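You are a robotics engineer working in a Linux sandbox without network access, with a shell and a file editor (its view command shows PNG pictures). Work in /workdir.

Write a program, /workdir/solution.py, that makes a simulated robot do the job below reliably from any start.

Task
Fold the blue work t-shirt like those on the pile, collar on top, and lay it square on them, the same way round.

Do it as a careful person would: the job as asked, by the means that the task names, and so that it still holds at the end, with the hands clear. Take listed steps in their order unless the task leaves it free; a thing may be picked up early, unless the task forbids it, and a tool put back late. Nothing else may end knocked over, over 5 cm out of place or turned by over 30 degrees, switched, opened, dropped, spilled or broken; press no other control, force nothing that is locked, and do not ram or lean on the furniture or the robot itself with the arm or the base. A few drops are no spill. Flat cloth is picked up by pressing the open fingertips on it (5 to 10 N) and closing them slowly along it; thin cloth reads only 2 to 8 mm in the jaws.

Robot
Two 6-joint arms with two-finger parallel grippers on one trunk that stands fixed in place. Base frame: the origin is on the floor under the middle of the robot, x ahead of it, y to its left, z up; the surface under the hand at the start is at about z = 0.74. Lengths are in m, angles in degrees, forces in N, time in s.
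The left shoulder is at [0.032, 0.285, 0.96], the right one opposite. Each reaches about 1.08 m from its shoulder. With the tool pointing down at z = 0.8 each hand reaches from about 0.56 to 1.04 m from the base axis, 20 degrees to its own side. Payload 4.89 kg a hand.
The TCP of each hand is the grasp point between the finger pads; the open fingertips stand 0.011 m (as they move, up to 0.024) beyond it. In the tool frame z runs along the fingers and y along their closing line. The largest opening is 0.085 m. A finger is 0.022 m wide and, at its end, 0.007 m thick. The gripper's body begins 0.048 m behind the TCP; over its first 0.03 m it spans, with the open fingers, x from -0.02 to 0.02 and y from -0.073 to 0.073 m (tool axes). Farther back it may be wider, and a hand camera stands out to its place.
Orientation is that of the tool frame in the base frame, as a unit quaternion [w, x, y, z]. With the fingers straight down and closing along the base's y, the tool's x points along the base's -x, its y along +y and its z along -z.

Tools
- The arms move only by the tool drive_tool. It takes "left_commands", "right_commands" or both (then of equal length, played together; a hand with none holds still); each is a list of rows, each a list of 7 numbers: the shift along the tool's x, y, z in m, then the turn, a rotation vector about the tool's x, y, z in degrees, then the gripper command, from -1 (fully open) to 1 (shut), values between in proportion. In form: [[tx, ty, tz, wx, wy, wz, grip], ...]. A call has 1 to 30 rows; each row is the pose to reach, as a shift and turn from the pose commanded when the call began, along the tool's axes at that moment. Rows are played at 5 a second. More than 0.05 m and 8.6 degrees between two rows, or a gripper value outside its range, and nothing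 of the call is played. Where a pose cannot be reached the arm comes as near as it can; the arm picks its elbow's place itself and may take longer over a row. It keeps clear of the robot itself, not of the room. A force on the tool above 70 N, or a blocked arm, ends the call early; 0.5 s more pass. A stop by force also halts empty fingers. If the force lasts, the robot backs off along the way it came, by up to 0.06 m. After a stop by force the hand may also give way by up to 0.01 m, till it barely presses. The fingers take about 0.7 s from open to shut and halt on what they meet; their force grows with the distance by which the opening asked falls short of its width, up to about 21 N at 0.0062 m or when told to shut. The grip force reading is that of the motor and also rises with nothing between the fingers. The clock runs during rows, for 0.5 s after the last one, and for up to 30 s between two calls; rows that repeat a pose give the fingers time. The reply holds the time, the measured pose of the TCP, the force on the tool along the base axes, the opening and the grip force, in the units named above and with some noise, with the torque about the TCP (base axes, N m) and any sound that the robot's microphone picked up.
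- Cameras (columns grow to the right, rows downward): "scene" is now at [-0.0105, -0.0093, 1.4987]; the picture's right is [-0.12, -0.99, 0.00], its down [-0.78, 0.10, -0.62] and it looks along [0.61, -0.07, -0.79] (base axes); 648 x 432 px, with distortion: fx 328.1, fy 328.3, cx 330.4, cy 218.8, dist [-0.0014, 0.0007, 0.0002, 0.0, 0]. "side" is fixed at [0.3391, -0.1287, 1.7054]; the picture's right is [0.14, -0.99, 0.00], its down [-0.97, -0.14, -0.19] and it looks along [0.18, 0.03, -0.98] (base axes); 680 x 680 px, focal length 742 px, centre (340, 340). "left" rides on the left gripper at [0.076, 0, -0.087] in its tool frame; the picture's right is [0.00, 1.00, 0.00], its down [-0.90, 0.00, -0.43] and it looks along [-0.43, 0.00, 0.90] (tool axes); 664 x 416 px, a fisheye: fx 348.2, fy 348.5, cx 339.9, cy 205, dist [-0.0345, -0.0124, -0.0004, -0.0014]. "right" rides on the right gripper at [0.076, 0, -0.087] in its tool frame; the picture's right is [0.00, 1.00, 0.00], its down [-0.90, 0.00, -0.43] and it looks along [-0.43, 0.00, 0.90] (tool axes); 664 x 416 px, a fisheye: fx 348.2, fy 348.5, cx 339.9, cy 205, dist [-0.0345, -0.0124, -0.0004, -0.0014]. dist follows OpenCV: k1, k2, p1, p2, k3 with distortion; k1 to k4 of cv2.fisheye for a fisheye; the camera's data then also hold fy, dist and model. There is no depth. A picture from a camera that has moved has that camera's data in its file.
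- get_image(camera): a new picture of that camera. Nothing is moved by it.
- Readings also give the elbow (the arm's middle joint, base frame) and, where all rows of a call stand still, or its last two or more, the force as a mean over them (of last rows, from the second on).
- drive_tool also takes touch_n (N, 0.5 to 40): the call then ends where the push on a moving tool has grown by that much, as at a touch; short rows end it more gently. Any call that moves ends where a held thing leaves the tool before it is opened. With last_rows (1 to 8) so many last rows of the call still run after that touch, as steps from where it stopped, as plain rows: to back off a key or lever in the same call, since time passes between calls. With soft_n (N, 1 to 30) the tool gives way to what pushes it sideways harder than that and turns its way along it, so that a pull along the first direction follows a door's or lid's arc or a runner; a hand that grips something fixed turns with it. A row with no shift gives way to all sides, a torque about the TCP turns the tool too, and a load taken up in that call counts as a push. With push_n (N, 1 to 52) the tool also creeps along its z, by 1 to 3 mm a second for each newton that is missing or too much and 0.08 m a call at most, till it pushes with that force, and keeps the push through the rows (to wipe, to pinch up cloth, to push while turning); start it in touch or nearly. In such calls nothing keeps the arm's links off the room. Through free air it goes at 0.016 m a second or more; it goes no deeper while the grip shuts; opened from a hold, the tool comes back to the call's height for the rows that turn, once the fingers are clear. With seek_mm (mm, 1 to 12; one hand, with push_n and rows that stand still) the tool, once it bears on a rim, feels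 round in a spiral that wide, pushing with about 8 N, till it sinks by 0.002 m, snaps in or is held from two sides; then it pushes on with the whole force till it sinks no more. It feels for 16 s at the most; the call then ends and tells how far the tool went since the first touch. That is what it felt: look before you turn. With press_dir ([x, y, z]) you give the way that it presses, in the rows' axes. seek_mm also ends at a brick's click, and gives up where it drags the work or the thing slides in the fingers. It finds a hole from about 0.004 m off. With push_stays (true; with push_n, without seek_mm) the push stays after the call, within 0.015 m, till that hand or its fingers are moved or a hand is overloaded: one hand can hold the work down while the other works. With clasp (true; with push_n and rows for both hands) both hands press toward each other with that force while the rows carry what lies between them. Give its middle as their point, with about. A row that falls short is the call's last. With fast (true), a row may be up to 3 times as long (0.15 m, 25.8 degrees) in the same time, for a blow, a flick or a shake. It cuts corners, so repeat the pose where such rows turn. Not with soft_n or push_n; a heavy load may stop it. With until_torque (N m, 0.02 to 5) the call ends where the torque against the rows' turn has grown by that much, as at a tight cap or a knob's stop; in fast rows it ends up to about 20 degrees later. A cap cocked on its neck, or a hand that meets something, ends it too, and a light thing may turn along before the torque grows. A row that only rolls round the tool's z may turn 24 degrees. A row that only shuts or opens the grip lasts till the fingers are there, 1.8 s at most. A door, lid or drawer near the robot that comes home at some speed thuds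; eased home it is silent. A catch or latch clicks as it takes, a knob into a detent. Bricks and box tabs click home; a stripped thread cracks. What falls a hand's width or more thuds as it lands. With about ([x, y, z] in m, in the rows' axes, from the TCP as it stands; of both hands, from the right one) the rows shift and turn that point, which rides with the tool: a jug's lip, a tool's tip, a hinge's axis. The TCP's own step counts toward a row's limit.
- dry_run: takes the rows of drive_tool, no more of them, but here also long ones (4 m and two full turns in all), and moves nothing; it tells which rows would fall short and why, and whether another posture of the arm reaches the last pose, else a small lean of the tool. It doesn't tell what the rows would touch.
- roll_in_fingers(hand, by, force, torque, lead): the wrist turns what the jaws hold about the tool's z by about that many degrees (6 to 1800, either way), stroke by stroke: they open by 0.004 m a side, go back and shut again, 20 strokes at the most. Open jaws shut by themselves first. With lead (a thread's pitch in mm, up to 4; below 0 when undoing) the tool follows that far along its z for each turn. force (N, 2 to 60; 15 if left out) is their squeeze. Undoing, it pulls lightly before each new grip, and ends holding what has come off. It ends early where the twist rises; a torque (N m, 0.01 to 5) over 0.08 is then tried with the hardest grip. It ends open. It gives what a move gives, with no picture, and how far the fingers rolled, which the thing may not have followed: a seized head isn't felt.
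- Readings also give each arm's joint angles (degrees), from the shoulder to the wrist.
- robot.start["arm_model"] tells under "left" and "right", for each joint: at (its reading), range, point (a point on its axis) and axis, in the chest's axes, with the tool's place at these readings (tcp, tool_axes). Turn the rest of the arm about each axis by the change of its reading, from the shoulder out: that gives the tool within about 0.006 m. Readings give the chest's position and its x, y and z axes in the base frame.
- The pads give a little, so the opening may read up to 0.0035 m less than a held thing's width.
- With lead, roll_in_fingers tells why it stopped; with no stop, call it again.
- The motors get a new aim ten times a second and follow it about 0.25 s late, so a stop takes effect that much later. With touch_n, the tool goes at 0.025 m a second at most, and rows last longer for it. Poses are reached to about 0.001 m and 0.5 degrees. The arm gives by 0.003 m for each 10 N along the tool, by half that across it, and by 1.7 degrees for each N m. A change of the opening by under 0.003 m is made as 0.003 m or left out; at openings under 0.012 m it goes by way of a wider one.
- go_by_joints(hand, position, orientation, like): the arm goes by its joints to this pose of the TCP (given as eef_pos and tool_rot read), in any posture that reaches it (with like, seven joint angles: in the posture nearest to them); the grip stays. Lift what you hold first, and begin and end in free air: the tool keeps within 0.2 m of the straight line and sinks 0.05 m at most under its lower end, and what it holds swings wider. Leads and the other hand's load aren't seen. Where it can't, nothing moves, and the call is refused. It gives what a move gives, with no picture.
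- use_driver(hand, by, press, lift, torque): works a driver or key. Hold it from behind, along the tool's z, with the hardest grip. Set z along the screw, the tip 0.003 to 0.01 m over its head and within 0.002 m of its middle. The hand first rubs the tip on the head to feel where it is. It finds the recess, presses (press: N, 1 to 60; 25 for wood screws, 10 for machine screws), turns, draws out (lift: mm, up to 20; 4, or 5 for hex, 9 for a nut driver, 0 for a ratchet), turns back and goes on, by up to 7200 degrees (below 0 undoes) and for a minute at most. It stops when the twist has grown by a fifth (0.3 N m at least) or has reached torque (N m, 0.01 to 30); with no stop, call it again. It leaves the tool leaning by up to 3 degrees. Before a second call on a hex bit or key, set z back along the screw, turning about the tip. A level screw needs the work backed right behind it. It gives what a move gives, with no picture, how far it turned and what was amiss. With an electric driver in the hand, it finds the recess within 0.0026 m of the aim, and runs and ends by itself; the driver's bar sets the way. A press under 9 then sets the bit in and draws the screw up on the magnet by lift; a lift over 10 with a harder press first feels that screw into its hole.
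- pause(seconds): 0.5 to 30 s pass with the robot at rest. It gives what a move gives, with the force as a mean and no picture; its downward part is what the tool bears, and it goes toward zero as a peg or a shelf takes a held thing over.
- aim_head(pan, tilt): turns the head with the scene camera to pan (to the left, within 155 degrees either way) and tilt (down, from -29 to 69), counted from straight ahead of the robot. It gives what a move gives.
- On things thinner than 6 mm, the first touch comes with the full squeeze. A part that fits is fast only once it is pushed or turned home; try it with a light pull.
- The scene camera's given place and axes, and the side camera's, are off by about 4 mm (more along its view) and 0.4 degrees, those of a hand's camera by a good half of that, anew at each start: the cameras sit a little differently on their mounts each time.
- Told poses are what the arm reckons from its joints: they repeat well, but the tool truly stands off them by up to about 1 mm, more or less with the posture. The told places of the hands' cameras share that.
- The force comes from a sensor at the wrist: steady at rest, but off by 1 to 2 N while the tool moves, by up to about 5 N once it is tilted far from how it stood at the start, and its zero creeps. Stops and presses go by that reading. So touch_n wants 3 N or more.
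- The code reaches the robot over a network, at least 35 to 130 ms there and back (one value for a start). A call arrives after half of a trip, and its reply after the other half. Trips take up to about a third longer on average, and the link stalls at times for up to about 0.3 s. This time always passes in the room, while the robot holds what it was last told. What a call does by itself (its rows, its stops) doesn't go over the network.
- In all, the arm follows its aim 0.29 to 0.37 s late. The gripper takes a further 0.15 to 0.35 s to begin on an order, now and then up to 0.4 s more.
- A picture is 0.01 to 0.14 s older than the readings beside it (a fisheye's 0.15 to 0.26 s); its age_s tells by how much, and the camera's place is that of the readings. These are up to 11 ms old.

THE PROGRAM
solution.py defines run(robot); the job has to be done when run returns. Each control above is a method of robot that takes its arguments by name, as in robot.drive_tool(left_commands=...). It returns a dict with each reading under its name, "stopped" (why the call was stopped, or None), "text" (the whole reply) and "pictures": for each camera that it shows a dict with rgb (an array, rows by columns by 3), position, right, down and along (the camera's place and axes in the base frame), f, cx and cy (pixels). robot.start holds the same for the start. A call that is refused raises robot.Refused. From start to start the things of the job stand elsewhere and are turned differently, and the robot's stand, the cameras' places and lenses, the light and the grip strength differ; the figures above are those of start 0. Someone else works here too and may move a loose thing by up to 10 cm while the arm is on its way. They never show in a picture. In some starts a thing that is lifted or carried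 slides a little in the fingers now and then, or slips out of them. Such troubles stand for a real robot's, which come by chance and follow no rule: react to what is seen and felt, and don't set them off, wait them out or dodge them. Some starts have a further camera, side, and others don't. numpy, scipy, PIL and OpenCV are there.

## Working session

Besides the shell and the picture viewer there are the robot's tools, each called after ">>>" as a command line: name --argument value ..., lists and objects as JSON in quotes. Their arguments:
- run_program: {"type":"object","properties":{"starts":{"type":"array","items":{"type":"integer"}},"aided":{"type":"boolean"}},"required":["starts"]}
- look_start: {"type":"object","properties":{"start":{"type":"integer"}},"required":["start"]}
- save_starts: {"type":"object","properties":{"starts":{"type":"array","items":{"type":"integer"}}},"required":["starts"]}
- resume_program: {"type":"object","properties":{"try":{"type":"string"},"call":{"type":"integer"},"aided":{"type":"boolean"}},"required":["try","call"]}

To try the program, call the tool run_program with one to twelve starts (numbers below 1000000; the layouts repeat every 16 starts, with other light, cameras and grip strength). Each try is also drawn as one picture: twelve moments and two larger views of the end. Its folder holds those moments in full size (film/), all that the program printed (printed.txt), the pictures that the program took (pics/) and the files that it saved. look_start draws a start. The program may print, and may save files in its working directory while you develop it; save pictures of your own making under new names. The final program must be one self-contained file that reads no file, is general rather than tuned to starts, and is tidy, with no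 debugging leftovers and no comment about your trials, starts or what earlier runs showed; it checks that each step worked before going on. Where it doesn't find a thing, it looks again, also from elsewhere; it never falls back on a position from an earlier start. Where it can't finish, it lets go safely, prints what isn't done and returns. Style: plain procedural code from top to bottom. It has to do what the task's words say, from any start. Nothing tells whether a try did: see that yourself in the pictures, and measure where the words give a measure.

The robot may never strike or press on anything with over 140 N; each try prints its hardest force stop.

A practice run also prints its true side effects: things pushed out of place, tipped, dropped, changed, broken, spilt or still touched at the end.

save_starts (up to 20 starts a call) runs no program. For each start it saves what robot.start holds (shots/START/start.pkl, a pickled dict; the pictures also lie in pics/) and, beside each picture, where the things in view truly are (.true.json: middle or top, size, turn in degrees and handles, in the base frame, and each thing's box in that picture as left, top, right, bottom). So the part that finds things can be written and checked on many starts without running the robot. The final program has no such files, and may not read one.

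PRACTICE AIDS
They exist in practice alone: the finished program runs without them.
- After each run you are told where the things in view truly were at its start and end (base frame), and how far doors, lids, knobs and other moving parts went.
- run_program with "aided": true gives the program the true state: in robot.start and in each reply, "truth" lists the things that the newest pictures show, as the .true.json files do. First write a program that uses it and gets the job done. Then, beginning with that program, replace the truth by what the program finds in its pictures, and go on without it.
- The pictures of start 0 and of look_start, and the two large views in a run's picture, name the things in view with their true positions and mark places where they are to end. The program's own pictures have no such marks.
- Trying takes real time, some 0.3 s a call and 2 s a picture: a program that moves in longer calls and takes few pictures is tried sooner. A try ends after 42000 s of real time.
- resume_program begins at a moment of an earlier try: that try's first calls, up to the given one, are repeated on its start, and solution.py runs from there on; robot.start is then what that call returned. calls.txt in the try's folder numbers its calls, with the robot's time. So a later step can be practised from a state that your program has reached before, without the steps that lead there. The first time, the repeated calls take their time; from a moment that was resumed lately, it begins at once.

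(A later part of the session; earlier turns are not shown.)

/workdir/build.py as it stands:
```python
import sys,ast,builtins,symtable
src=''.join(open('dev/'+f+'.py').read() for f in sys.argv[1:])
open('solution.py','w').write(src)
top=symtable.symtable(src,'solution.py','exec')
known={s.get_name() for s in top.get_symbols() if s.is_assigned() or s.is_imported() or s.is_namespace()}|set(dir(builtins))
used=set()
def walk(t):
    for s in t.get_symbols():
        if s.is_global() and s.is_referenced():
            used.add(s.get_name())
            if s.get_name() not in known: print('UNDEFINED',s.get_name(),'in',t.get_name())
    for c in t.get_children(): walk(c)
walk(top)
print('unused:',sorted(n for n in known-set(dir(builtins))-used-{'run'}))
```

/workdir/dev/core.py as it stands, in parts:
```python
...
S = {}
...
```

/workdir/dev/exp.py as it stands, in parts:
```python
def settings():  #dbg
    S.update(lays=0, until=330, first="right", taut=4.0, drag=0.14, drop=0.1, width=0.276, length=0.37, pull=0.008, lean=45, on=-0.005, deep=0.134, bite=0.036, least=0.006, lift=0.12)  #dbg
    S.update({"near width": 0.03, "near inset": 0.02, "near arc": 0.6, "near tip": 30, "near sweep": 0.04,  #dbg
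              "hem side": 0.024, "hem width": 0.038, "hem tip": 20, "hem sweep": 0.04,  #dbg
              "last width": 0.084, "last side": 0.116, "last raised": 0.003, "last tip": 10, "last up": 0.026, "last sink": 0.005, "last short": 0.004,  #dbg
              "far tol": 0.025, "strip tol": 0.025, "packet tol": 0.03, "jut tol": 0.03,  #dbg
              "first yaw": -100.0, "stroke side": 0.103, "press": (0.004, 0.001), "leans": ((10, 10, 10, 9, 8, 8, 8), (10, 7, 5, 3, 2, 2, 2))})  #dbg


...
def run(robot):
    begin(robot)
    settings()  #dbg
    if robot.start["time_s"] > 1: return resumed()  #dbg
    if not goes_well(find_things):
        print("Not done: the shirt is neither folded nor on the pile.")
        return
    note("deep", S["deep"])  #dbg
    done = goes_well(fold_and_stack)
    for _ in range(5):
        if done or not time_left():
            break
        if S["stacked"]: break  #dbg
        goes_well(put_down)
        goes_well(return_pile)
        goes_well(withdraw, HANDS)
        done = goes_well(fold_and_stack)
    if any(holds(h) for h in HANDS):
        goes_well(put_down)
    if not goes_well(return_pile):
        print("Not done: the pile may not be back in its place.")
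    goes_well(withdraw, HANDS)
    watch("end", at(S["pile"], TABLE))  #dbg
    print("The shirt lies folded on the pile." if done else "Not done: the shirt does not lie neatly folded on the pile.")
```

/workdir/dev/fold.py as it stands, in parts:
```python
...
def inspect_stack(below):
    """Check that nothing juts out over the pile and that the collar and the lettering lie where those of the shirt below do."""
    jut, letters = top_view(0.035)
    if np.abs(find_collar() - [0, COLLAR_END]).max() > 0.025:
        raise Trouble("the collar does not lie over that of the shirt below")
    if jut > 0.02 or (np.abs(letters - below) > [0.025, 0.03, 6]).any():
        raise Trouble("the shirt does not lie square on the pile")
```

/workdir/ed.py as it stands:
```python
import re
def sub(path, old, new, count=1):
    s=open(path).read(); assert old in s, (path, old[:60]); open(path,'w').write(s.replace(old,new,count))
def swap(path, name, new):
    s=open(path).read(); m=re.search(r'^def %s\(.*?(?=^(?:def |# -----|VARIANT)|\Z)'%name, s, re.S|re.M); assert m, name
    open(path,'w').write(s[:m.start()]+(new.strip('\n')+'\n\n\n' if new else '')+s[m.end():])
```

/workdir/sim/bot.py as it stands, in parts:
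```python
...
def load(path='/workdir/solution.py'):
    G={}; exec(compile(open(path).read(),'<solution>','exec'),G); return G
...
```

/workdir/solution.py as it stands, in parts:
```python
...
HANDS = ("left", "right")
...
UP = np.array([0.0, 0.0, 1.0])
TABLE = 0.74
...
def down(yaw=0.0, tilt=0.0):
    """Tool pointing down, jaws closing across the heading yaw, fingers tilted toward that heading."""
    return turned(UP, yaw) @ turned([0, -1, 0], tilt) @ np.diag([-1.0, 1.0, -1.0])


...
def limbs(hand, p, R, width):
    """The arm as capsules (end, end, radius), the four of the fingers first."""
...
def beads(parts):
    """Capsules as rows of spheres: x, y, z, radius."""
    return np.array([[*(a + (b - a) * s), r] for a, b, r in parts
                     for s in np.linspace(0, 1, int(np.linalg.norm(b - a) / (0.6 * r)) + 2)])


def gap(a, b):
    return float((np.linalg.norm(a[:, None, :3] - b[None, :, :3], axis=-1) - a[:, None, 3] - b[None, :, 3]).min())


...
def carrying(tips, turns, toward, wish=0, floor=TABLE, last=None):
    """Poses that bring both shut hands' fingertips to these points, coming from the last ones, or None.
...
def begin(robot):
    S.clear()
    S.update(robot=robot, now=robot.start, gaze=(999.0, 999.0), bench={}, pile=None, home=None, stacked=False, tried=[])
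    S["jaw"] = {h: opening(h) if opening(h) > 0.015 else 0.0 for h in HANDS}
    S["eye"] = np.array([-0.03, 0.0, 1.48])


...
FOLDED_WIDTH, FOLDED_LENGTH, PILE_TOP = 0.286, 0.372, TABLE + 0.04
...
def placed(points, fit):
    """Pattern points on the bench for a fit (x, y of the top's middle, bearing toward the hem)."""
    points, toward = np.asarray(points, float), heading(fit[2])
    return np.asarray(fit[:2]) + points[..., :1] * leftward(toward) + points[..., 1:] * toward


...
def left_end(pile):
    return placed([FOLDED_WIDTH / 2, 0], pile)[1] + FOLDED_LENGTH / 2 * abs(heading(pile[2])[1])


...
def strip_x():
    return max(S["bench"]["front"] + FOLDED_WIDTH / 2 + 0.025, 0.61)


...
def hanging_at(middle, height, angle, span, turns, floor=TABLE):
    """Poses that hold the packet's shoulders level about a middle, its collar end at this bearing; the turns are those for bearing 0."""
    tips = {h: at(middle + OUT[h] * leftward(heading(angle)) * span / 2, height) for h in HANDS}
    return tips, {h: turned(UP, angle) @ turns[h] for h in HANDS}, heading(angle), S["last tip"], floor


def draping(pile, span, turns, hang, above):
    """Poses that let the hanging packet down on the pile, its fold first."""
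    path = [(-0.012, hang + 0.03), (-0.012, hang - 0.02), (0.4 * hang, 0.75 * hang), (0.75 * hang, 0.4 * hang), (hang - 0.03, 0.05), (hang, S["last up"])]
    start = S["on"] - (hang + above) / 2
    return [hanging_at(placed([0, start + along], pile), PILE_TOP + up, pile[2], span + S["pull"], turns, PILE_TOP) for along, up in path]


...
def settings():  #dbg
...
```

```bash
cd /workdir && export OMP_NUM_THREADS=1 OPENBLAS_NUM_THREADS=1 && PYTHONPATH=. python3 - <<'E'
from ed import sub, swap
sub('dev/fold.py','(np.abs(letters - below) > [0.025, 0.03, 6])','(np.abs(letters - below - [0, 0.012, 0]) > [0.025, 0.025, 8])')
sub('dev/exp.py','''        if S["stacked"]: break  #dbg
''','')
sub('dev/exp.py','until=330','until=420')
E
python3 build.py core shape survey grip spread fold exp res; cd sim; (python3 r5.py 0 1 3 4 7 8 > /tmp/a.txt 2>&1 &  python3 r5.py 9 10 12 14 6 11 > /tmp/b.txt 2>&1; wait); cat /tmp/a.txt /tmp/b.txt | cut -c1-420
```

```text
unused: ['TIME_LIMIT']
0 t=124 real=83 [] ['packet hang 0.23 [0.16, 0.162, 0.164, 0.166, 0.168, 0.17, 0.174, 0.176, 0.1', 'sweep 0.035 left [-0.08 -0.34 -0.94] [ 0.09 -0.34 -0.94] right [-0.09 -0.', 'TROUBLE the shirt does not lie square on the pile']
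1 t=104 real=54 [] ['packet hang 0.226 [0.182, 0.18, 0.178, 0.18, 0.182, 0.184, 0.186, 0.186, 0.', 'sweep 0.035 left [ 0.03 -0.35 -0.94] [ 0.03 -0.35 -0.94] right [-0.08 -0.03']
3 t=126 real=85 [] ['packet hang 0.228 [0.19, 0.194, 0.194, 0.19, 0.194, 0.194, 0.196, 0.2, 0.20', 'sweep 0.035 left [-0.04 -0.19 -0.98] [ 0.12 -0.15 -0.98] right [-0.12  0.15', 'TROUBLE the shirt does not lie square on the pile']
4 t=126 real=57 [] ['packet hang 0.225 [0.176, 0.178, 0.18, 0.178, 0.176, 0.172, 0.168, 0.162, 0', 'sweep 0.035 left [ 0.14 -0.13 -0.98] [ 0.3  -0.07 -0.95] right [-0.08 -0.03', 'TROUBLE the shirt does not lie square on the pile']
7 t=132 real=77 [] ['packet hang 0.226 [0.146, 0.15, 0.152, 0.154, 0.152, 0.154, 0.16, 0.162, 0.', 'sweep 0.035 left [-0.05 -0.35 -0.94] [ 0.12 -0.33 -0.94] right [-0.09 -0.01', 'TROUBLE the shirt does not lie square on the pile']
8 t=87 real=62 [] ['packet hang 0.226 [0.194, 0.192, 0.194, 0.192, 0.19, 0.188, 0.19, 0.192, 0.', 'TROUBLE a place is out of reach', 'travel (2, 0) 0.006']
9 t=126 real=57 [] ['packet hang 0.226 [0.164, 0.162, 0.16, 0.158, 0.156, 0.152, 0.148, 0.148, 0', 'sweep 0.035 left [-0.05 -0.35 -0.94] [-0.05 -0.35 -0.94] right [-0.09 -0.01', 'TROUBLE the shirt does not lie square on the pile']
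10 t=104 real=61 [] ['packet hang 0.227 [0.186, 0.186, 0.186, 0.188, 0.188, 0.188, 0.188, 0.192,', 'sweep 0.035 left [-0.14 -0.32 -0.94] [-0.14 -0.32 -0.94] right [-0.09  0.02', 'TROUBLE the shirt does not lie square on the pile']
12 t=101 real=73 [] ['TROUBLE the hem has slipped out of the jaws']
14 t=127 real=60 [] ['packet hang 0.226 [0.166, 0.164, 0.166, 0.168, 0.17, 0.168, 0.17, 0.172, 0.', 'sweep 0.035 left [ 0.05 -0.35 -0.94] [ 0.05 -0.35 -0.94] right [-0.08 -0.03', 'TROUBLE the shirt does not lie square on the pile']
6 t=104 real=78 [] ['packet hang 0.226 [0.166, 0.164, 0.166, 0.166, 0.168, 0.17, 0.168, 0.172, 0', 'sweep 0.035 left [-0.16 -0.31 -0.94] [-0.16 -0.31 -0.94] right [-0.08  0.02', 'TROUBLE the shirt does not lie square on the pile']
11 t=103 real=58 [] ['packet hang 0.226 [0.174, 0.174, 0.174, 0.174, 0.174, 0.176, 0.174, 0.176,', 'sweep 0.035 left [ 0.13 -0.14 -0.98] [ 0.29 -0.09 -0.95] right [-0.08 -0.03', 'TROUBLE the shirt does not lie square on the pile']
```

```bash
cd /workdir && export OMP_NUM_THREADS=1 OPENBLAS_NUM_THREADS=1 && cat > t29.py <<'E'
import sys,time,pickle,numpy as np
import solution as s
from solution import *
s.note=lambda *a:None
class R: start=pickle.load(open('shots/0/start.pkl','rb'))
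begin(R); settings()
S['bench']={'front':0.21,'back':1.0,'left':0.8}
turns = {h: down(90) for h in HANDS}
for pile in ([0.42,-0.468,7],[0.41,-0.468,7],[0.40,-0.468,7],[0.42,-0.43,7],[0.42,-0.39,7],[0.465,-0.241,19],[0.45,-0.241,19]):
  pile=np.array(pile,float); S['pile']=pile
  for span in (0.21,0.23,0.25):
    hang,above=0.226,0.13
    ways=draping(pile,span,turns,hang,above)
    sw=lambda *st:[hanging_at(np.array([x, y]), TABLE + up, turn, span + S["pull"], turns) for x, y, up, turn in st]
    shown = [strip_x() - 0.04, max(left_end(S["pile"]) + 0.18, 0.05), hang + 0.2, 0.0]
    goal = [*np.mean(list(ways[0][0].values()), 0)[:2], hang + 0.07, S["pile"][2]]
    st=sw(*np.linspace(shown, goal, 5)[:-1])+ways; last=None; out=[]
    for k,a in enumerate(st):
        p=carrying(*a,last=last)
        out.append('X' if p is None else '/'.join('%d'%np.degrees(np.arccos(-p[h][1][2,2])) for h in HANDS)); last=p or last
    print(pile,span,out)
E
python3 t29.py; ls sim; grep -n "def prepare" -A25 sim/bot.py | head -50
```

```text
[ 0.42  -0.468  7.   ] 0.21 ['9/9', '9/9', '9/9', '9/9', '31/31', '35/52', '14/9', '9/9', '9/9', '9/9']
[ 0.42  -0.468  7.   ] 0.23 ['9/9', '9/9', '9/9', '9/9', '22/41', '61/48', '9/9', '9/9', '9/9', '9/9']
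[ 0.42  -0.468  7.   ] 0.25 ['9/9', '9/9', '9/9', '9/9', '14/43', 'X', '9/19', '9/9', '9/9', '9/9']
[ 0.41  -0.468  7.   ] 0.21 ['9/9', '9/9', '9/9', '9/9', '22/41', '61/52', '19/9', '9/9', '9/9', '9/9']
[ 0.41  -0.468  7.   ] 0.23 ['9/9', '9/9', '9/9', '9/9', '35/35', 'X', '9/29', '9/9', '9/9', '9/9']
[ 0.41  -0.468  7.   ] 0.25 ['9/9', '9/9', '9/9', '9/9', '41/43', 'X', '9/29', '9/9', '9/9', '9/9']
[ 0.4   -0.468  7.   ] 0.21 ['9/9', '9/9', '9/9', '9/9', '41/41', 'X', '19/19', '9/9', '9/9', '9/9']
[ 0.4   -0.468  7.   ] 0.23 ['9/9', '9/9', '9/9', '9/9', '35/43', 'X', '19/29', '9/9', '9/9', '9/9']
[ 0.4   -0.468  7.   ] 0.25 ['9/9', '9/9', '9/9', '9/9', 'X', 'X', '9/29', '9/9', '9/9', '9/9']
[ 0.42 -0.43  7.  ] 0.21 ['9/9', '9/9', '9/9', '9/9', '22/41', '60/52', '9/9', '9/9', '9/9', '9/9']
[ 0.42 -0.43  7.  ] 0.23 ['9/9', '9/9', '9/9', '9/9', '27/35', 'X', '9/29', '9/9', '9/9', '9/9']
[ 0.42 -0.43  7.  ] 0.25 ['9/9', '9/9', '9/9', '9/9', '31/43', 'X', '9/29', '9/9', '9/9', '9/9']
[ 0.42 -0.39  7.  ] 0.21 ['9/9', '9/9', '9/9', '9/9', '31/27', '60/41', '9/9', '9/9', '9/9', '9/9']
[ 0.42 -0.39  7.  ] 0.23 ['9/9', '9/9', '9/9', '9/9', '14/43', 'X', '9/9', '9/9', '9/9', '9/9']
[ 0.42 -0.39  7.  ] 0.25 ['9/9', '9/9', '9/9', '9/9', '22/43', 'X', '9/19', '9/9', '9/9', '9/9']
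[ 0.465 -0.241 19.   ] 0.21 ['9/9', '9/9', '9/9', '9/9', '9/9', '9/9', '9/9', '9/9', '9/9', '9/9']
[ 0.465 -0.241 19.   ] 0.23 ['9/9', '9/9', '9/9', '9/9', '9/9', '9/9', '9/9', '9/9', '9/9', '9/9']
[ 0.465 -0.241 19.   ] 0.25 ['9/9', '9/9', '9/9', '9/9', '9/9', '9/9', '9/9', '9/9', '9/9', '9/9']
[ 0.45  -0.241 19.   ] 0.21 ['9/9', '9/9', '9/9', '9/9', '19/9', '19/9', '9/9', '9/9', '9/9', '9/9']
[ 0.45  -0.241 19.   ] 0.23 ['9/9', '9/9', '9/9', '9/9', '9/9', '9/9', '9/9', '9/9', '9/9', '9/9']
[ 0.45  -0.241 19.   ] 0.25 ['9/9', '9/9', '9/9', '9/9', '9/9', '9/9', '9/9', '9/9', '9/9', '9/9']
bot.py
c1.py
c2.py
cloth.py
e1.py
e2.py
e3.py
e4.py
e5.py
e6.py
ex.py
jit.py
r1.py
r2.py
r3.py
r4.py
r5.py
rig.py
154:def prepare(seed,**par):
155-    os.makedirs(f'/tmp/s{seed}',exist_ok=True); os.chdir(f'/tmp/s{seed}'); os.system('rm -f *')
156-    G=load(); b=Bot(G,seed,**par); S=G['S']; G['watch']=lambda *a,**k:None
157-    def survey(): S['pile']=b.pile.copy(); S['bench']=dict(b.bench); return b.c.X.mean(0)[:2].astype(float)
158-    G['survey']=survey
159-    return G,b,S
160-def score(b,pile=None):
161-    """size and edge errors of the folded shirt against the pile (cm), fill of its box, height"""
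162-    c=b.c; pile=b.pile if pile is None else pile; a=np.radians(pile[2]); d=c.X[:,:2]-pile[:2]; u,v=d@[np.cos(a),np.sin(a)],d@[-np.sin(a),np.cos(a)]
163-    im=c.view(pile[:2],0.6,300,bg=(0,0,0)); o=c.e['OUT'][:90000].reshape(300,300,4); m=o[...,3]!=0; box=cv2.minAreaRect(np.argwhere(m).astype('f4'))
164-    n=c.point((0,0.025))[:2]-pile[:2]
165-    return f"far {100*(u.max()-.186):+.1f} near {100*(-u.min()-.186):+.1f} left {100*(v.max()-.143):+.1f} right {100*(-v.min()-.143):+.1f} neck {100*(n@[-np.sin(a),np.cos(a)]):+.1f} fill {m.sum()/np.prod(box[1]):.2f} front {(o[...,3]<0).sum()/m.sum():.2f} top {100*(c.X[:,2].max()-0.779):.1f}"
```

```bash
cd /workdir && export OMP_NUM_THREADS=1 OPENBLAS_NUM_THREADS=1 && grep -A6 "^packet" runs/026_start40/log.txt | cut -c1-200; grep "^pile" runs/026_start40/log.txt; cat > t29.py <<'E'
import sys,time,pickle,numpy as np
import solution as s
from solution import *
s.note=lambda *a:None
class R: start=pickle.load(open('shots/0/start.pkl','rb'))
begin(R); settings()
S['bench']={'front':0.21,'back':1.0,'left':0.8}
turns = {h: down(90) for h in HANDS}
pile=np.array([0.42,-0.468,7.]); S['pile']=pile
for up in (0.28,0.256,0.23,0.206,0.18):
    out=[]
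    for along in (-0.205,-0.195,-0.185,-0.175,-0.165,-0.15):
        p=carrying(*hanging_at(placed([0,along],pile),PILE_TOP+up,7,0.245,turns,PILE_TOP))
        out.append('X' if p is None else ' '.join(str(p[h][1][:2,2].round(1)) for h in HANDS))
    print(up,' | '.join(out))
p=carrying(*hanging_at(placed([0,-0.15],pile),PILE_TOP+0.3,7,0.245,turns,PILE_TOP))
tips=hanging_at(placed([0,-0.195],pile),PILE_TOP+0.206,7,0.245,turns,PILE_TOP)[0]
A={h:limbs(h,tips[h]+0.024*UP,down(97),0.03) for h in HANDS}
print(sorted((round(gap(beads([a]),beads([b])),3),i,j) for i,a in enumerate(A['left']) for j,b in enumerate(A['right']))[:6])
E
python3 t29.py
```

```text
packet -0.15 0.136 hang 0.261 [0.254, 0.258, 0.26, 0.258, 0.262, 0.26, 0.262, 0.262, 0.258]
   >> stops so far: 1, the hardest at 82 N
t=218.1 n=23 real=162 | l [ 0.22  -0.367  1.095] F[1.6, -3.5, -1.5] w=0.0097 | r [ 0.249 -0.6    1.096] F[1.2, 2.5, 0.6] w=0.0101
   >> stops so far: 1, the hardest at 82 N
t=223.7 n=22 real=147 | l [ 0.492 -0.333  0.822] F[-1.8, -3.3, 3.7] w=0.0101 | r [ 0.522 -0.569  0.823] F[-0.9, 1.9, 1.7] w=0.0101
   truth left [[0.517, -0.376, 0.846], [0.545, -0.495, 0.816], [0.409, -0.432, 0.796], [0.433, -0.522, 0.793]] [0.486, -0.442, 0.814] 0.24 0.847
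   pic 49 left
pile [0.419, -0.471, 7.125] bench {'front': 0.214, 'back': 1.003, 'left': 0.778, 'right': -0.938}
pile seen [0.421, -0.467, 6.446] 0.267 [([0.42, -0.468, 0.769], 7.0), ([0.434, -0.455, 0.749], 4.0)]
pile goal [0.421, -0.467, 6.446]
0.28 [-0.6 -0.1] [-0.5 -0.2] | [-0.2 -0. ] [-0.6 -0.2] | [-0.2 -0. ] [-0.6 -0.2] | [-0.1 -0.2] [-0.3 -0.2] | [-0.2 -0. ] [-0.3 -0. ] | [-0.2 -0. ] [-0.2 -0. ]
0.256 [-0.7 -0.4] [-0.4 -0.5] | [-0.4 -0.4] [-0.4 -0.4] | [-0.3 -0.2] [-0.6 -0.2] | [-0.2 -0. ] [-0.6 -0.2] | [-0.1 -0.2] [-0.3 -0.2] | [-0.2 -0. ] [-0.3 -0. ]
0.23 X | [-0.8 -0.3] [-0.4 -0.5] | [-0.8 -0.1] [-0.4 -0.4] | [-0.3 -0.2] [-0.6 -0.2] | [-0.3 -0.2] [-0.5 -0.2] | [-0.3 -0. ] [-0.5 -0.1]
0.206 X | X | X | [-0.8 -0.3] [-0.4 -0.4] | [-0.5 -0.2] [-0.6 -0.2] | [-0.3 -0. ] [-0.6 -0.1]
0.18 X | X | X | [-0.8 -0.4] [-0.2 -0.7] | [-0.3 -0.4] [-0.6 -0.4] | [-0.3 -0.2] [-0.6 -0.2]
[(-0.07, 0, 11), (-0.056, 2, 12), (-0.053, 0, 12), (-0.052, 1, 11), (-0.038, 6, 11), (-0.037, 2, 11)]
```

```bash
cd /workdir && ls && wc -l dev/*.py && cat build.py && cp -r dev old/dev030
```

```text
allmock.sh
build.py
cal.py
cam.py
crop.py
dev
ed.py
ends.py
final.py
geo.py
geo2.py
geo3.py
geo4.py
geo5.py
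holds.py
laid.py
laid2.py
laid3.py
mock.py
mont.py
old
pics
piles.py
reach.py
real.py
runs
seq.py
shots
sides.py
sim
solution.py
start0
story.py
t1.py
t10.py
t11.py
t12.py
t13.py
t14.py
t15.py
t16.py
t17.py
t18.py
t19.py
t2.py
t20.py
t21.py
t22.py
t23.py
t24.py
t25.py
t26.py
t27.py
t28.py
t29.py
t3.py
t4.py
t5.py
t6.py
t7.py
t8.py
t9.py
tops.py
v
zoom.py
   462 dev/core.py
     9 dev/e1.py
    17 dev/e2.py
    19 dev/e3.py
    32 dev/e4.py
    33 dev/e5.py
    68 dev/e6.py
   204 dev/e7.py
    45 dev/e8.py
    37 dev/e9.py
    99 dev/exp.py
   372 dev/fold.py
   162 dev/grip.py
   357 dev/lib.py
     7 dev/res.py
   102 dev/shape.py
   286 dev/spread.py
    74 dev/survey.py
  2385 total
import sys,ast,builtins,symtable
src=''.join(open('dev/'+f+'.py').read() for f in sys.argv[1:])
open('solution.py','w').write(src)
top=symtable.symtable(src,'solution.py','exec')
known={s.get_name() for s in top.get_symbols() if s.is_assigned() or s.is_imported() or s.is_namespace()}|set(dir(builtins))
used=set()
def walk(t):
    for s in t.get_symbols():
        if s.is_global() and s.is_referenced():
            used.add(s.get_name())
            if s.get_name() not in known: print('UNDEFINED',s.get_name(),'in',t.get_name())
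    for c in t.get_children(): walk(c)
walk(top)
print('unused:',sorted(n for n in known-set(dir(builtins))-used-{'run'}))
```

```bash
cd /workdir && cat dev/core.py
```

```text
import time, pickle  #dbg
from itertools import islice, product

import numpy as np
import cv2
from scipy import ndimage
from scipy.spatial.transform import Rotation

HANDS = ("left", "right")
OTHER = {"left": "right", "right": "left"}
OUT = {"left": 1.0, "right": -1.0}
UP = np.array([0.0, 0.0, 1.0])
TABLE = 0.74
UPPER, FORE, OFFSET, WRIST, TOOL = 0.425, 0.392, 0.127, 0.1, 0.242
FOOT = {"left": np.array([0.06, 0.42, 0.96]), "right": np.array([0.06, -0.42, 0.96])}
CELL = 0.003
GRID = np.stack(np.meshgrid(np.arange(0.1, 1.6, CELL), np.arange(-1.4, 1.3, CELL), indexing="ij"), -1)
TIME_LIMIT = 2000
S = {}


class Trouble(Exception):
    pass


def note(*a):  #dbg
    with open("log.txt", "a") as f:  #dbg
        print(*[np.round(x, 3).tolist() if isinstance(x, (np.ndarray, float)) else x for x in a], file=f)  #dbg


def save(name, im):  #dbg
    S["n"] = S.get("n", 0) + 1  #dbg
    cv2.imwrite(f"d{S['n']:03d}_{name}.png", im)  #dbg


# ---------------------------------------------------------------- geometry

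def unit(v):
    v = np.asarray(v, float)
    return v / (np.linalg.norm(v) + 1e-12)


def heading(deg):
    return np.array([np.cos(np.radians(deg)), np.sin(np.radians(deg))])


def bearing(v):
    return float(np.degrees(np.arctan2(v[1], v[0])))


def wrap(deg, period=360.0):
    return (deg + period / 2) % period - period / 2


def leftward(v):
    return np.array([-v[1], v[0]])


def at(xy, z):
    return np.array([xy[0], xy[1], z])


def turned(axis, deg):
    return Rotation.from_rotvec(unit(axis) * np.radians(deg)).as_matrix()


def down(yaw=0.0, tilt=0.0):
    """Tool pointing down, jaws closing across the heading yaw, fingers tilted toward that heading."""
    return turned(UP, yaw) @ turned([0, -1, 0], tilt) @ np.diag([-1.0, 1.0, -1.0])


def posture(hand, p, R):
    """Joint places of an arm for a tool pose; span is the distance from shoulder to wrist."""
    wrist = np.asarray(p) - TOOL * R[:, 2]
    d = wrist - FOOT[hand]
    pan = np.arctan2(d[1], d[0]) + OUT[hand] * np.arcsin(OFFSET / max(np.hypot(d[0], d[1]), OFFSET))
    ahead = np.array([np.cos(pan), np.sin(pan), 0.0])
    across = np.cross(UP, ahead)
    link = unit(np.cross(R[:, 2], across))
    cuff = wrist - WRIST * link
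    r, h = (cuff - FOOT[hand]) @ ahead, cuff[2] - FOOT[hand][2]
    span = np.hypot(r, h)
    rise = np.arctan2(h, r) + np.arccos(np.clip((UPPER ** 2 + span ** 2 - FORE ** 2) / (2 * UPPER * span), -1, 1))
    roll = np.degrees(np.arctan2(-R[:, 0] @ np.cross(link, R[:, 2]), -R[:, 0] @ link))
    return {"span": span, "roll": roll, "wrist": wrist, "cuff": cuff, "inward": -OUT[hand] * across,
            "elbow": FOOT[hand] + UPPER * (np.cos(rise) * ahead + np.sin(rise) * UP)}


def reaches(hand, p, R, floor=TABLE):
    """Whether an arm can take a pose with its hand above the floor and its links above the pile and clear of the walls."""
    a = posture(hand, p, R)
    if not (0.175 <= a["span"] <= 0.803 and abs(a["roll"]) < 168):
        return False
    bench = S["bench"]
    for k, (*ends, radius) in enumerate(limbs(hand, p, R, 0.045)[4:10]):
        for end in ends:
            if (end[2] - radius < (floor + 0.006 if k < 3 else PILE_TOP + 0.02) or end[0] + radius > bench.get("back", 9) - 0.02
                    or end[1] - radius < bench.get("right", -9) or np.hypot(end[0], end[1]) - radius < 0.08):
                return False
    return True


def leaned(hand, p, R, limit=90, floor=TABLE, wish=0):
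    """R leaned away from the arm's foot just as far as it takes to reach p; None where p is out of reach."""
    axis = np.cross(at(np.asarray(p) - FOOT[hand], 0), UP)
    for angle in sorted(range(-30, limit + 1, 2), key=lambda a: abs(a - wish)):
        if reaches(hand, p, turned(axis, angle) @ R, floor):
            return turned(axis, angle) @ R
    return None


def fingertip(width):
    """How far the fingertips stand beyond the TCP at this opening."""
    return np.sqrt(0.0572 ** 2 - (width / 2 - 0.0049) ** 2) - 0.0326


def limbs(hand, p, R, width):
    """The arm as capsules (end, end, radius), the four of the fingers first."""
    a = posture(hand, p, R)
    side, foot, elbow, cuff = a["inward"], FOOT[hand], a["elbow"], a["cuff"]
    half, z = width / 2, R[:, 2]
    parts = []
    for y in (R[:, 1], -R[:, 1]):
        parts += [(p + y * (half + 0.004) + z * (fingertip(width) - 0.006), p + y * (half + 0.008) - z * 0.02, 0.015),
                  (p + y * (half + 0.015) - z * 0.03, p + y * (half / 2 + 0.03) - z * 0.08, 0.024)]
    return parts + [(p - z * 0.07, p - z * 0.1, 0.035), (p - z * 0.095, p - z * 0.095 + R[:, 0] * 0.08, 0.026),
                    (a["wrist"] - z * 0.02, p - z * 0.09, 0.052), (cuff, a["wrist"], 0.06),
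                    (cuff - side * OFFSET, cuff + side * 0.02, 0.058), (elbow, cuff - side * OFFSET, 0.058),
                    (elbow + side * 0.16, elbow, 0.075), (foot + side * 0.138, elbow + side * 0.131, 0.066),
                    (foot, foot + side * 0.17, 0.075), (foot - UP * 0.15, foot, 0.08)]


def beads(parts):
    """Capsules as rows of spheres: x, y, z, radius."""
    return np.array([[*(a + (b - a) * s), r] for a, b, r in parts
                     for s in np.linspace(0, 1, int(np.linalg.norm(b - a) / (0.6 * r)) + 2)])


def gap(a, b):
    return float((np.linalg.norm(a[:, None, :3] - b[None, :, :3], axis=-1) - a[:, None, 3] - b[None, :, 3]).min())


def best_pair(options, width, before):
    """Of each hand's options (cost, place, turn) the cheapest two that keep the arms apart, also at the poses before them, or None."""
    arms = {}
    for pair in sorted(product(*(range(len(options[h])) for h in HANDS)), key=lambda ks: sum(options[h][k][0] for h, k in zip(HANDS, ks))):
        for h, k in zip(HANDS, pair):
            if (h, k) not in arms:
                arms[h, k] = [beads(limbs(h, *one, width)) for one in (options[h][k][1:], before(h, *options[h][k][1:]))]
        if all(gap(*both) > 0.02 for both in zip(*(arms[key] for key in zip(HANDS, pair)))):
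            return {h: options[h][k][1:] for h, k in zip(HANDS, pair)}
    return None


# ---------------------------------------------------------------- motion

def pose(hand):
    w, x, y, z = S["now"][hand + "_tool_rot"]
    return np.array(S["now"][hand + "_eef_pos"], float), Rotation.from_quat([x, y, z, w]).as_matrix()


def yaw_of(R):
    return bearing(R[:, 1]) - 90


def fingertips(hand):
    p, R = pose(hand)
    return p + R[:, 2] * fingertip(0.0)


def opening(hand):
    return S["now"][hand + "_grip_width"]


def holds(hand):
    return S["jaw"][hand] == 0 and opening(hand) > 0.0012


def both_hold():
    return all(holds(h) for h in HANDS)


def take(reply):
    if "left_eef_pos" in reply:
        S["now"] = reply
    return reply


def play(paths, **options):
    """Play rows of (position, rotation, opening) for one or both hands; returns why it stopped, if it did."""
    count = len(next(iter(paths.values())))
    for first in range(0, count, 30):
        commands = {}
        for hand, path in paths.items():
            p0, R0 = pose(hand)
            commands[hand + "_commands"], last = [], np.zeros(3)
            for p, R, S["jaw"][hand] in path[first:first + 30]:
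                spin = Rotation.from_matrix(R0.T @ R).as_rotvec(degrees=True)
                last = spin - 360 * unit(spin) * (np.linalg.norm(spin - last) > 180)
                commands[hand + "_commands"].append([float(v) for v in (*R0.T @ (p - p0), *last, np.clip(1 - 2 * S["jaw"][hand] / 0.085, -1, 1))])
        t0 = time.time()  #dbg
        r = take(S["robot"].drive_tool(**commands, **options))
        extra = [l for l in r["text"].split("\n") if l and not l.startswith(("left_", "right_", "time_s", "chest", "head", "left joints", "right joints", "truth"))]  #dbg
        if extra: note("   >>", " / ".join(extra)[:300])  #dbg
        note(f"t={r['time_s']:.1f} n={min(30, count - first)} real={time.time() - t0:.0f}", *[f"| {h[0]} {np.round(r[h+'_eef_pos'],3)} F{r[h+'_wrist_force']} w={r[h+'_grip_width']}" for h in HANDS])  #dbg
        if r["stopped"]:
            return r["stopped"]
        if any(np.linalg.norm(pose(h)[0] - paths[h][first:first + 30][-1][0]) > 0.015 for h in paths):
            return "fell short"
    return None


def rows(ways, step):
    """Rows from the present poses through waypoints (position, rotation[, opening]), the hands in step."""
    last = {h: pose(h) for h in ways}
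    width = dict(S["jaw"])
    paths = {h: [] for h in ways}
    for k in range(len(next(iter(ways.values())))):
        legs, count = {}, 1
        for h, way in ways.items():
            (p0, R0), (p, R) = last[h], way[k][:2]
            width[h] = way[k][2] if len(way[k]) > 2 else width[h]
            spin = Rotation.from_matrix(R0.T @ R).as_rotvec()
            rolls = [posture(h, p0 + (p - p0) * s, R0 @ Rotation.from_rotvec(spin * s).as_matrix())["roll"] for s in (0, 0.5, 1)]
            if abs(rolls[1] - (rolls[0] + rolls[2]) / 2) > 130:
                spin -= 2 * np.pi * unit(spin)
            count = max(count, int(np.ceil(max(np.linalg.norm(p - p0) / step, np.degrees(np.linalg.norm(spin)) / max(7.8, 170 * step)))))
            legs[h], last[h] = (p0, R0, p, spin), (p, R)
        for h, (p0, R0, p, spin) in legs.items():
            paths[h] += [(p0 + (p - p0) * s, R0 @ Rotation.from_rotvec(spin * s).as_matrix(), width[h])
                         for s in np.arange(1, count + 1) / count]
    return paths


def move(ways, step=0.045, rest=0, **options):
    """Go through the waypoints in rows of this length and wait there for some rows; returns why it stopped, if it did."""
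    paths = {h: path + path[-1:] * rest for h, path in rows(ways, step).items()}
    why = play(paths, **options, **({"fast": True} if step > 0.046 else {}))
    if why in ("fell short",) or (why and "left the tool" in why):
        why = play(rows({h: way[-1:] for h, way in ways.items()}, min(step, 0.045)), **options)
    return why


def room_along(ways):
    """The least room between the arms on the way through waypoints for both hands."""
    paths = rows(ways, 0.05)
    return min(gap(*(beads(limbs(h, *row)) for h, row in zip(HANDS, both))) for both in zip(*(paths[h] for h in HANDS)))


def park(hand):
    """A pose beside the work from which the arm hides little of the bench."""
    return (*spot(hand, [0.42, 0.62 if hand == "left" else -0.4, 1.05]), 0.045)


def travel(goals, clear=0.12, rest=1):
    """Raise open hands clear of the cloth and bring them to their goals (place, turn, opening) so that the arms keep apart."""
    options = {}
    for h in HANDS:
        p, R = pose(h)
        high = p + R[:, 2] * max(TABLE + clear - p[2], 0) / min(R[2, 2], -0.5)
        risen = (high, next(turn for turn in (leaned(h, high, R), R) if turn is not None))
        if h in goals:
            options[h] = [[risen, via, goals[h]] for via in (goals[h], risen, park(h))]
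        else:
            options[h] = [[(p, R)] * 3] + [[risen, park(h), park(h)]] * (not holds(h))
    best, most = None, -np.inf
    for ks in sorted(product(*(range(len(options[h])) for h in HANDS)), key=sum):
        ways = {h: options[h][k][:3 if any(ks) else 2] for h, k in zip(HANDS, ks)}
        room = room_along(ways)
        if room > most + 0.002:
            best, most = {h: ways[h] for h, k in zip(HANDS, ks) if k or h in goals}, room
        if most > 0.015:
            break
    if most <= 0.015 or any(ks): note("travel", ks, most)  #dbg
    if most < min(0.002, room_along({h: [pose(h)] for h in HANDS}) - 0.002):
        raise Trouble("the arms are in each other's way")
    return move(best, step=0.08, rest=rest)


def spot(hand, p, yaw=0.0, wish=0):
    """A pose at p with the tool as upright as the arm's reach allows, drawn in where p is too far."""
    p = np.asarray(p, float)
    for _ in range(60):
        R = leaned(hand, p, down(yaw), wish=wish)
        if R is not None:
            return p, R
        p = p + 0.01 * unit(FOOT[hand] + [0.45, 0, 0] - p)
    raise Trouble("a place is out of reach")


def carrying(tips, turns, toward, wish=0, floor=TABLE, last=None):
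    """Poses that bring both shut hands' fingertips to these points, coming from the last ones, or None.

    The tools keep these turns but for a lean toward a direction, as near the wish as reach and room allow."""
    def halfway(h, p, R):
        return ((p + last[h][0]) / 2, Rotation.from_matrix([R, last[h][1]]).mean().as_matrix()) if last else (p, R)

    def gets_there(h, p, R):
        if R[2, 2] > -0.3 or not reaches(h, p, R, floor):
            return False
        way = [posture(h, *one) for one in (last[h] if last else (p, R), halfway(h, p, R), (p, R))]
        return way[1]["span"] < 0.81 and np.ptp([a["roll"] for a in way]) < 150

    toward, options = at(toward, 0), {}
    for h in HANDS:
        if np.linalg.norm(tips[h] - FOOT[h]) > 1.14:
            return None
        leans = [(abs(tip - wish) + abs(bank), turned(np.cross(UP, toward), tip) @ turned(toward, bank) @ turns[h])
                 for tip, bank in product(range(-60, 61, 10), repeat=2)]
        leans = [(cost + (0.5 * np.degrees(np.arccos(min(R[:, 2] @ last[h][1][:, 2], 1))) if last else 0), tips[h] - R[:, 2] * fingertip(0.0), R) for cost, R in leans]
        options[h] = list(islice((o for o in sorted(leans, key=lambda o: o[0]) if gets_there(h, *o[1:])), 40))
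    return best_pair(options, 0.03, halfway)


def route(start, stations):
    """The poses of both hands at these stations, each given as for carrying, coming from the start's; None if there is no way."""
    poses = [start]
    for station in stations:
        poses.append(carrying(*station, last=poses[-1]))
        if poses[-1] is None:
            return None
    return {h: [both[h] for both in poses[1:]] for h in HANDS}


def carry(stations, step=0.045, rest=0):
    """Take both hands through these stations; they have to get there and still hold the cloth."""
    ways = route({h: pose(h) for h in HANDS}, stations)
    if ways is None:
        raise Trouble("a place is out of reach")
    if move(ways, step, rest) or not both_hold():
        raise Trouble("the cloth was lost on the way")


def set_jaws(hands, width):
    return play({h: [(*pose(h), width)] for h in hands})


# ---------------------------------------------------------------- pictures

def project(pic, points):
    d = (points - np.asarray(pic["position"])).astype(np.float32)
    x, y, z = (d @ np.asarray(pic[k], np.float32) for k in ("right", "down", "along"))
    k = pic.get("dist")
    if pic.get("model") == "fisheye":
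        r = np.hypot(x, y) + 1e-9
        t = np.arctan2(r, z)
        s = t * np.polyval([k[3], k[2], k[1], k[0], 1], t * t) / r
        u, v, ok = x * s, y * s, t < 0.98
    else:
        u, v = x / np.maximum(z, 0.02), y / np.maximum(z, 0.02)
        r2 = u * u + v * v
        ok = (z > 0.02) & (r2 < 4)
        if k is not None:
            s = np.polyval([k[4], k[1], k[0], 1], r2)
            u, v = u * s + 2 * k[2] * u * v + k[3] * (r2 + 2 * u * u), v * s + k[2] * (r2 + 2 * v * v) + 2 * k[3] * u * v
    u, v = u * pic["f"] + pic["cx"], v * pic.get("fy", pic["f"]) + pic["cy"]
    height, width = pic["rgb"].shape[:2]
    return u, v, ok & (u >= 1) & (v >= 1) & (u <= width - 2) & (v <= height - 2)


def rays(pic, u, v):
    x, y = (u - pic["cx"]) / pic["f"], (v - pic["cy"]) / pic.get("fy", pic["f"])
    z = np.ones_like(x)
    if pic.get("model") == "fisheye":
        k, t = pic["dist"], np.linspace(0, 1.4, 200)
        r = np.hypot(x, y) + 1e-9
        t = np.interp(r, t * np.polyval([k[3], k[2], k[1], k[0], 1], t * t), t)
        x, y, z = x / r * np.sin(t), y / r * np.sin(t), np.cos(t)
    d = np.stack([x, y, z], -1) @ np.array([pic["right"], pic["down"], pic["along"]])
    return d / np.linalg.norm(d, axis=-1, keepdims=True)


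def behind_arms(pic, camera):
    """The pixels that show the robot's own arms."""
    height, width = pic["rgb"].shape[:2]
    d = rays(pic, *np.meshgrid(np.arange(1.5, width, 4), np.arange(1.5, height, 4))).astype(np.float32)
    hit = np.zeros(d.shape[:2], bool)
    for hand in HANDS:
        parts = limbs(hand, *pose(hand), opening(hand))
        for bead in beads(parts[:5] if hand == camera else parts):
            c = (bead[:3] - pic["position"]).astype(np.float32)
            hit |= d @ c > np.sqrt(max(c @ c - bead[3] ** 2, 0))
    return cv2.resize(hit.astype(np.uint8), (width, height), interpolation=cv2.INTER_NEAREST) > 0


def picture(camera, reply=None):
    """A picture with its blue cloth, the yellow and white of the print on it, and the arms marked."""
    reply = reply or take(S["robot"].get_image(camera=camera))
    for t in reply.get("truth", []):  #dbg
        if t["name"].startswith("blue"): S["truth"] = t; note("   truth", camera, t.get("own_corners"), t.get("neck"), t.get("lies_open"), t.get("top_z"))  #dbg
    S["piletruth"] = [(t["centre"], t["yaw"] + 90) for t in reply.get("truth", []) if t["name"].startswith("folded")]  #dbg
    pic = dict(reply["pictures"][camera])
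    tone = np.log(cv2.GaussianBlur(pic["rgb"].astype(np.float32), (0, 0), 0.9) + 4)
    blue, green = tone[..., 2] - tone[..., 1], tone[..., 1] - tone[..., 0]
    cloth = ((blue - 0.6 * green > 0.08) & (blue > 0.11)).astype(np.uint8)
    pic["arms"] = behind_arms(pic, camera).astype(np.uint8)
    pic["cloth"] = ndimage.binary_fill_holes(cv2.morphologyEx(cloth, cv2.MORPH_OPEN, np.ones((3, 3), np.uint8))).astype(np.uint8)
    if camera != "side": S["pk"] = S.get("pk", 0) + 1; pickle.dump({"now": {k: v for k, v in S["now"].items() if k not in ("pictures", "truth", "text")}, "camera": camera, "pile": S["pile"], "bench": S["bench"], "truth": S.get("truth"), "pos": pic["position"], "piletruth": S.get("piletruth"), "pic": {**reply["pictures"][camera], "rgb": cv2.imencode(".png", pic["rgb"])[1]}}, open(f"p{S['pk']:03d}_{camera}.pkl", "wb")); note("   pic", S["pk"], camera)  #dbg
    pic["tone"] = np.stack([tone[..., 1], green, blue], -1)
    return pic


def head_picture(point):
    d = np.asarray(point, float) - S["eye"]
    tilt = np.clip(np.degrees(np.arctan2(-d[2], np.hypot(d[0], d[1]))), -25, 68)
    if np.hypot(bearing(d) - S["gaze"][0], tilt - S["gaze"][1]) > 4:
        S["gaze"] = (bearing(d), float(tilt))
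        take(S["robot"].aim_head(pan=S["gaze"][0], tilt=S["gaze"][1]))
    return picture("scene")


def level(xy, z):
    return np.concatenate([xy, np.full(xy.shape[:-1] + (1,), z)], -1)


def lookup(pic, points):
    """For a sheet of points in the room: where the picture shows cloth, where it shows anything, and the tones."""
    u, v, ok = project(pic, points)
    u, v = u.astype(np.float32), v.astype(np.float32)
    seen = ok & (cv2.remap(pic["arms"] * 255, u, v, cv2.INTER_LINEAR) == 0)
    cloth = seen & (cv2.remap(pic["cloth"] * 255, u, v, cv2.INTER_LINEAR) > 127)
    return cloth, seen, cv2.remap(pic["tone"], u, v, cv2.INTER_LINEAR)


def blobs(mask, least):
    """The filled patches of a mask with at least so many cells, largest first."""
    labels, count = ndimage.label(ndimage.binary_fill_holes(mask))
    sizes = np.bincount(labels.ravel(), minlength=count + 1)
    return [labels == k for k in np.argsort(-sizes) if k and sizes[k] >= least]


def grown(mask, cells):
    return cv2.dilate(mask.astype(np.uint8), cv2.getStructuringElement(cv2.MORPH_ELLIPSE, (2 * cells + 1,) * 2)) > 0


def cell_of(xy):
    return tuple(np.clip(np.round((np.asarray(xy)[:2] - GRID[0, 0]) / CELL).astype(int), 0, np.array(GRID.shape[:2]) - 1))


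def time_left():
    return S["now"]["time_s"] < S["until"]


def begin(robot):
    S.clear()
    S.update(robot=robot, now=robot.start, gaze=(999.0, 999.0), bench={}, pile=None, home=None, stacked=False, tried=[])
    S["jaw"] = {h: opening(h) if opening(h) > 0.015 else 0.0 for h in HANDS}
    S["eye"] = np.array([-0.03, 0.0, 1.48])


def topview(name, pic, marks=(), lines=(), z=TABLE + 0.004, other=None):  #dbg
    im, best = np.zeros(GRID.shape[:2] + (3,), "u1"), np.full(GRID.shape[:2], 99.0)  #dbg
    for q in [pic] + [other] * (other is not None):  #dbg
        u, v, ok = project(q, level(GRID, z))  #dbg
        u[~ok] = -9  #dbg
        cost = np.linalg.norm(level(GRID, z) - q["position"], axis=-1) + 100 * ~ok + 5 * cv2.remap(q["arms"], u.astype("f4"), v.astype("f4"), cv2.INTER_NEAREST)  #dbg
        im[cost < best] = cv2.remap(q["rgb"][..., ::-1].copy(), u.astype("f4"), v.astype("f4"), cv2.INTER_LINEAR)[cost < best]  #dbg
        best = np.minimum(best, cost)  #dbg
    for m in marks: cv2.circle(im, tuple(int(x) for x in cell_of(m)[::-1]), 3, (0, 0, 255), 1)  #dbg
    for l in lines: cv2.polylines(im, [np.array([cell_of(m)[::-1] for m in l], np.int32)], True, (0, 255, 255), 1)  #dbg
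    save(name, im[:400, 130:830][::-1, ::-1])  #dbg
```

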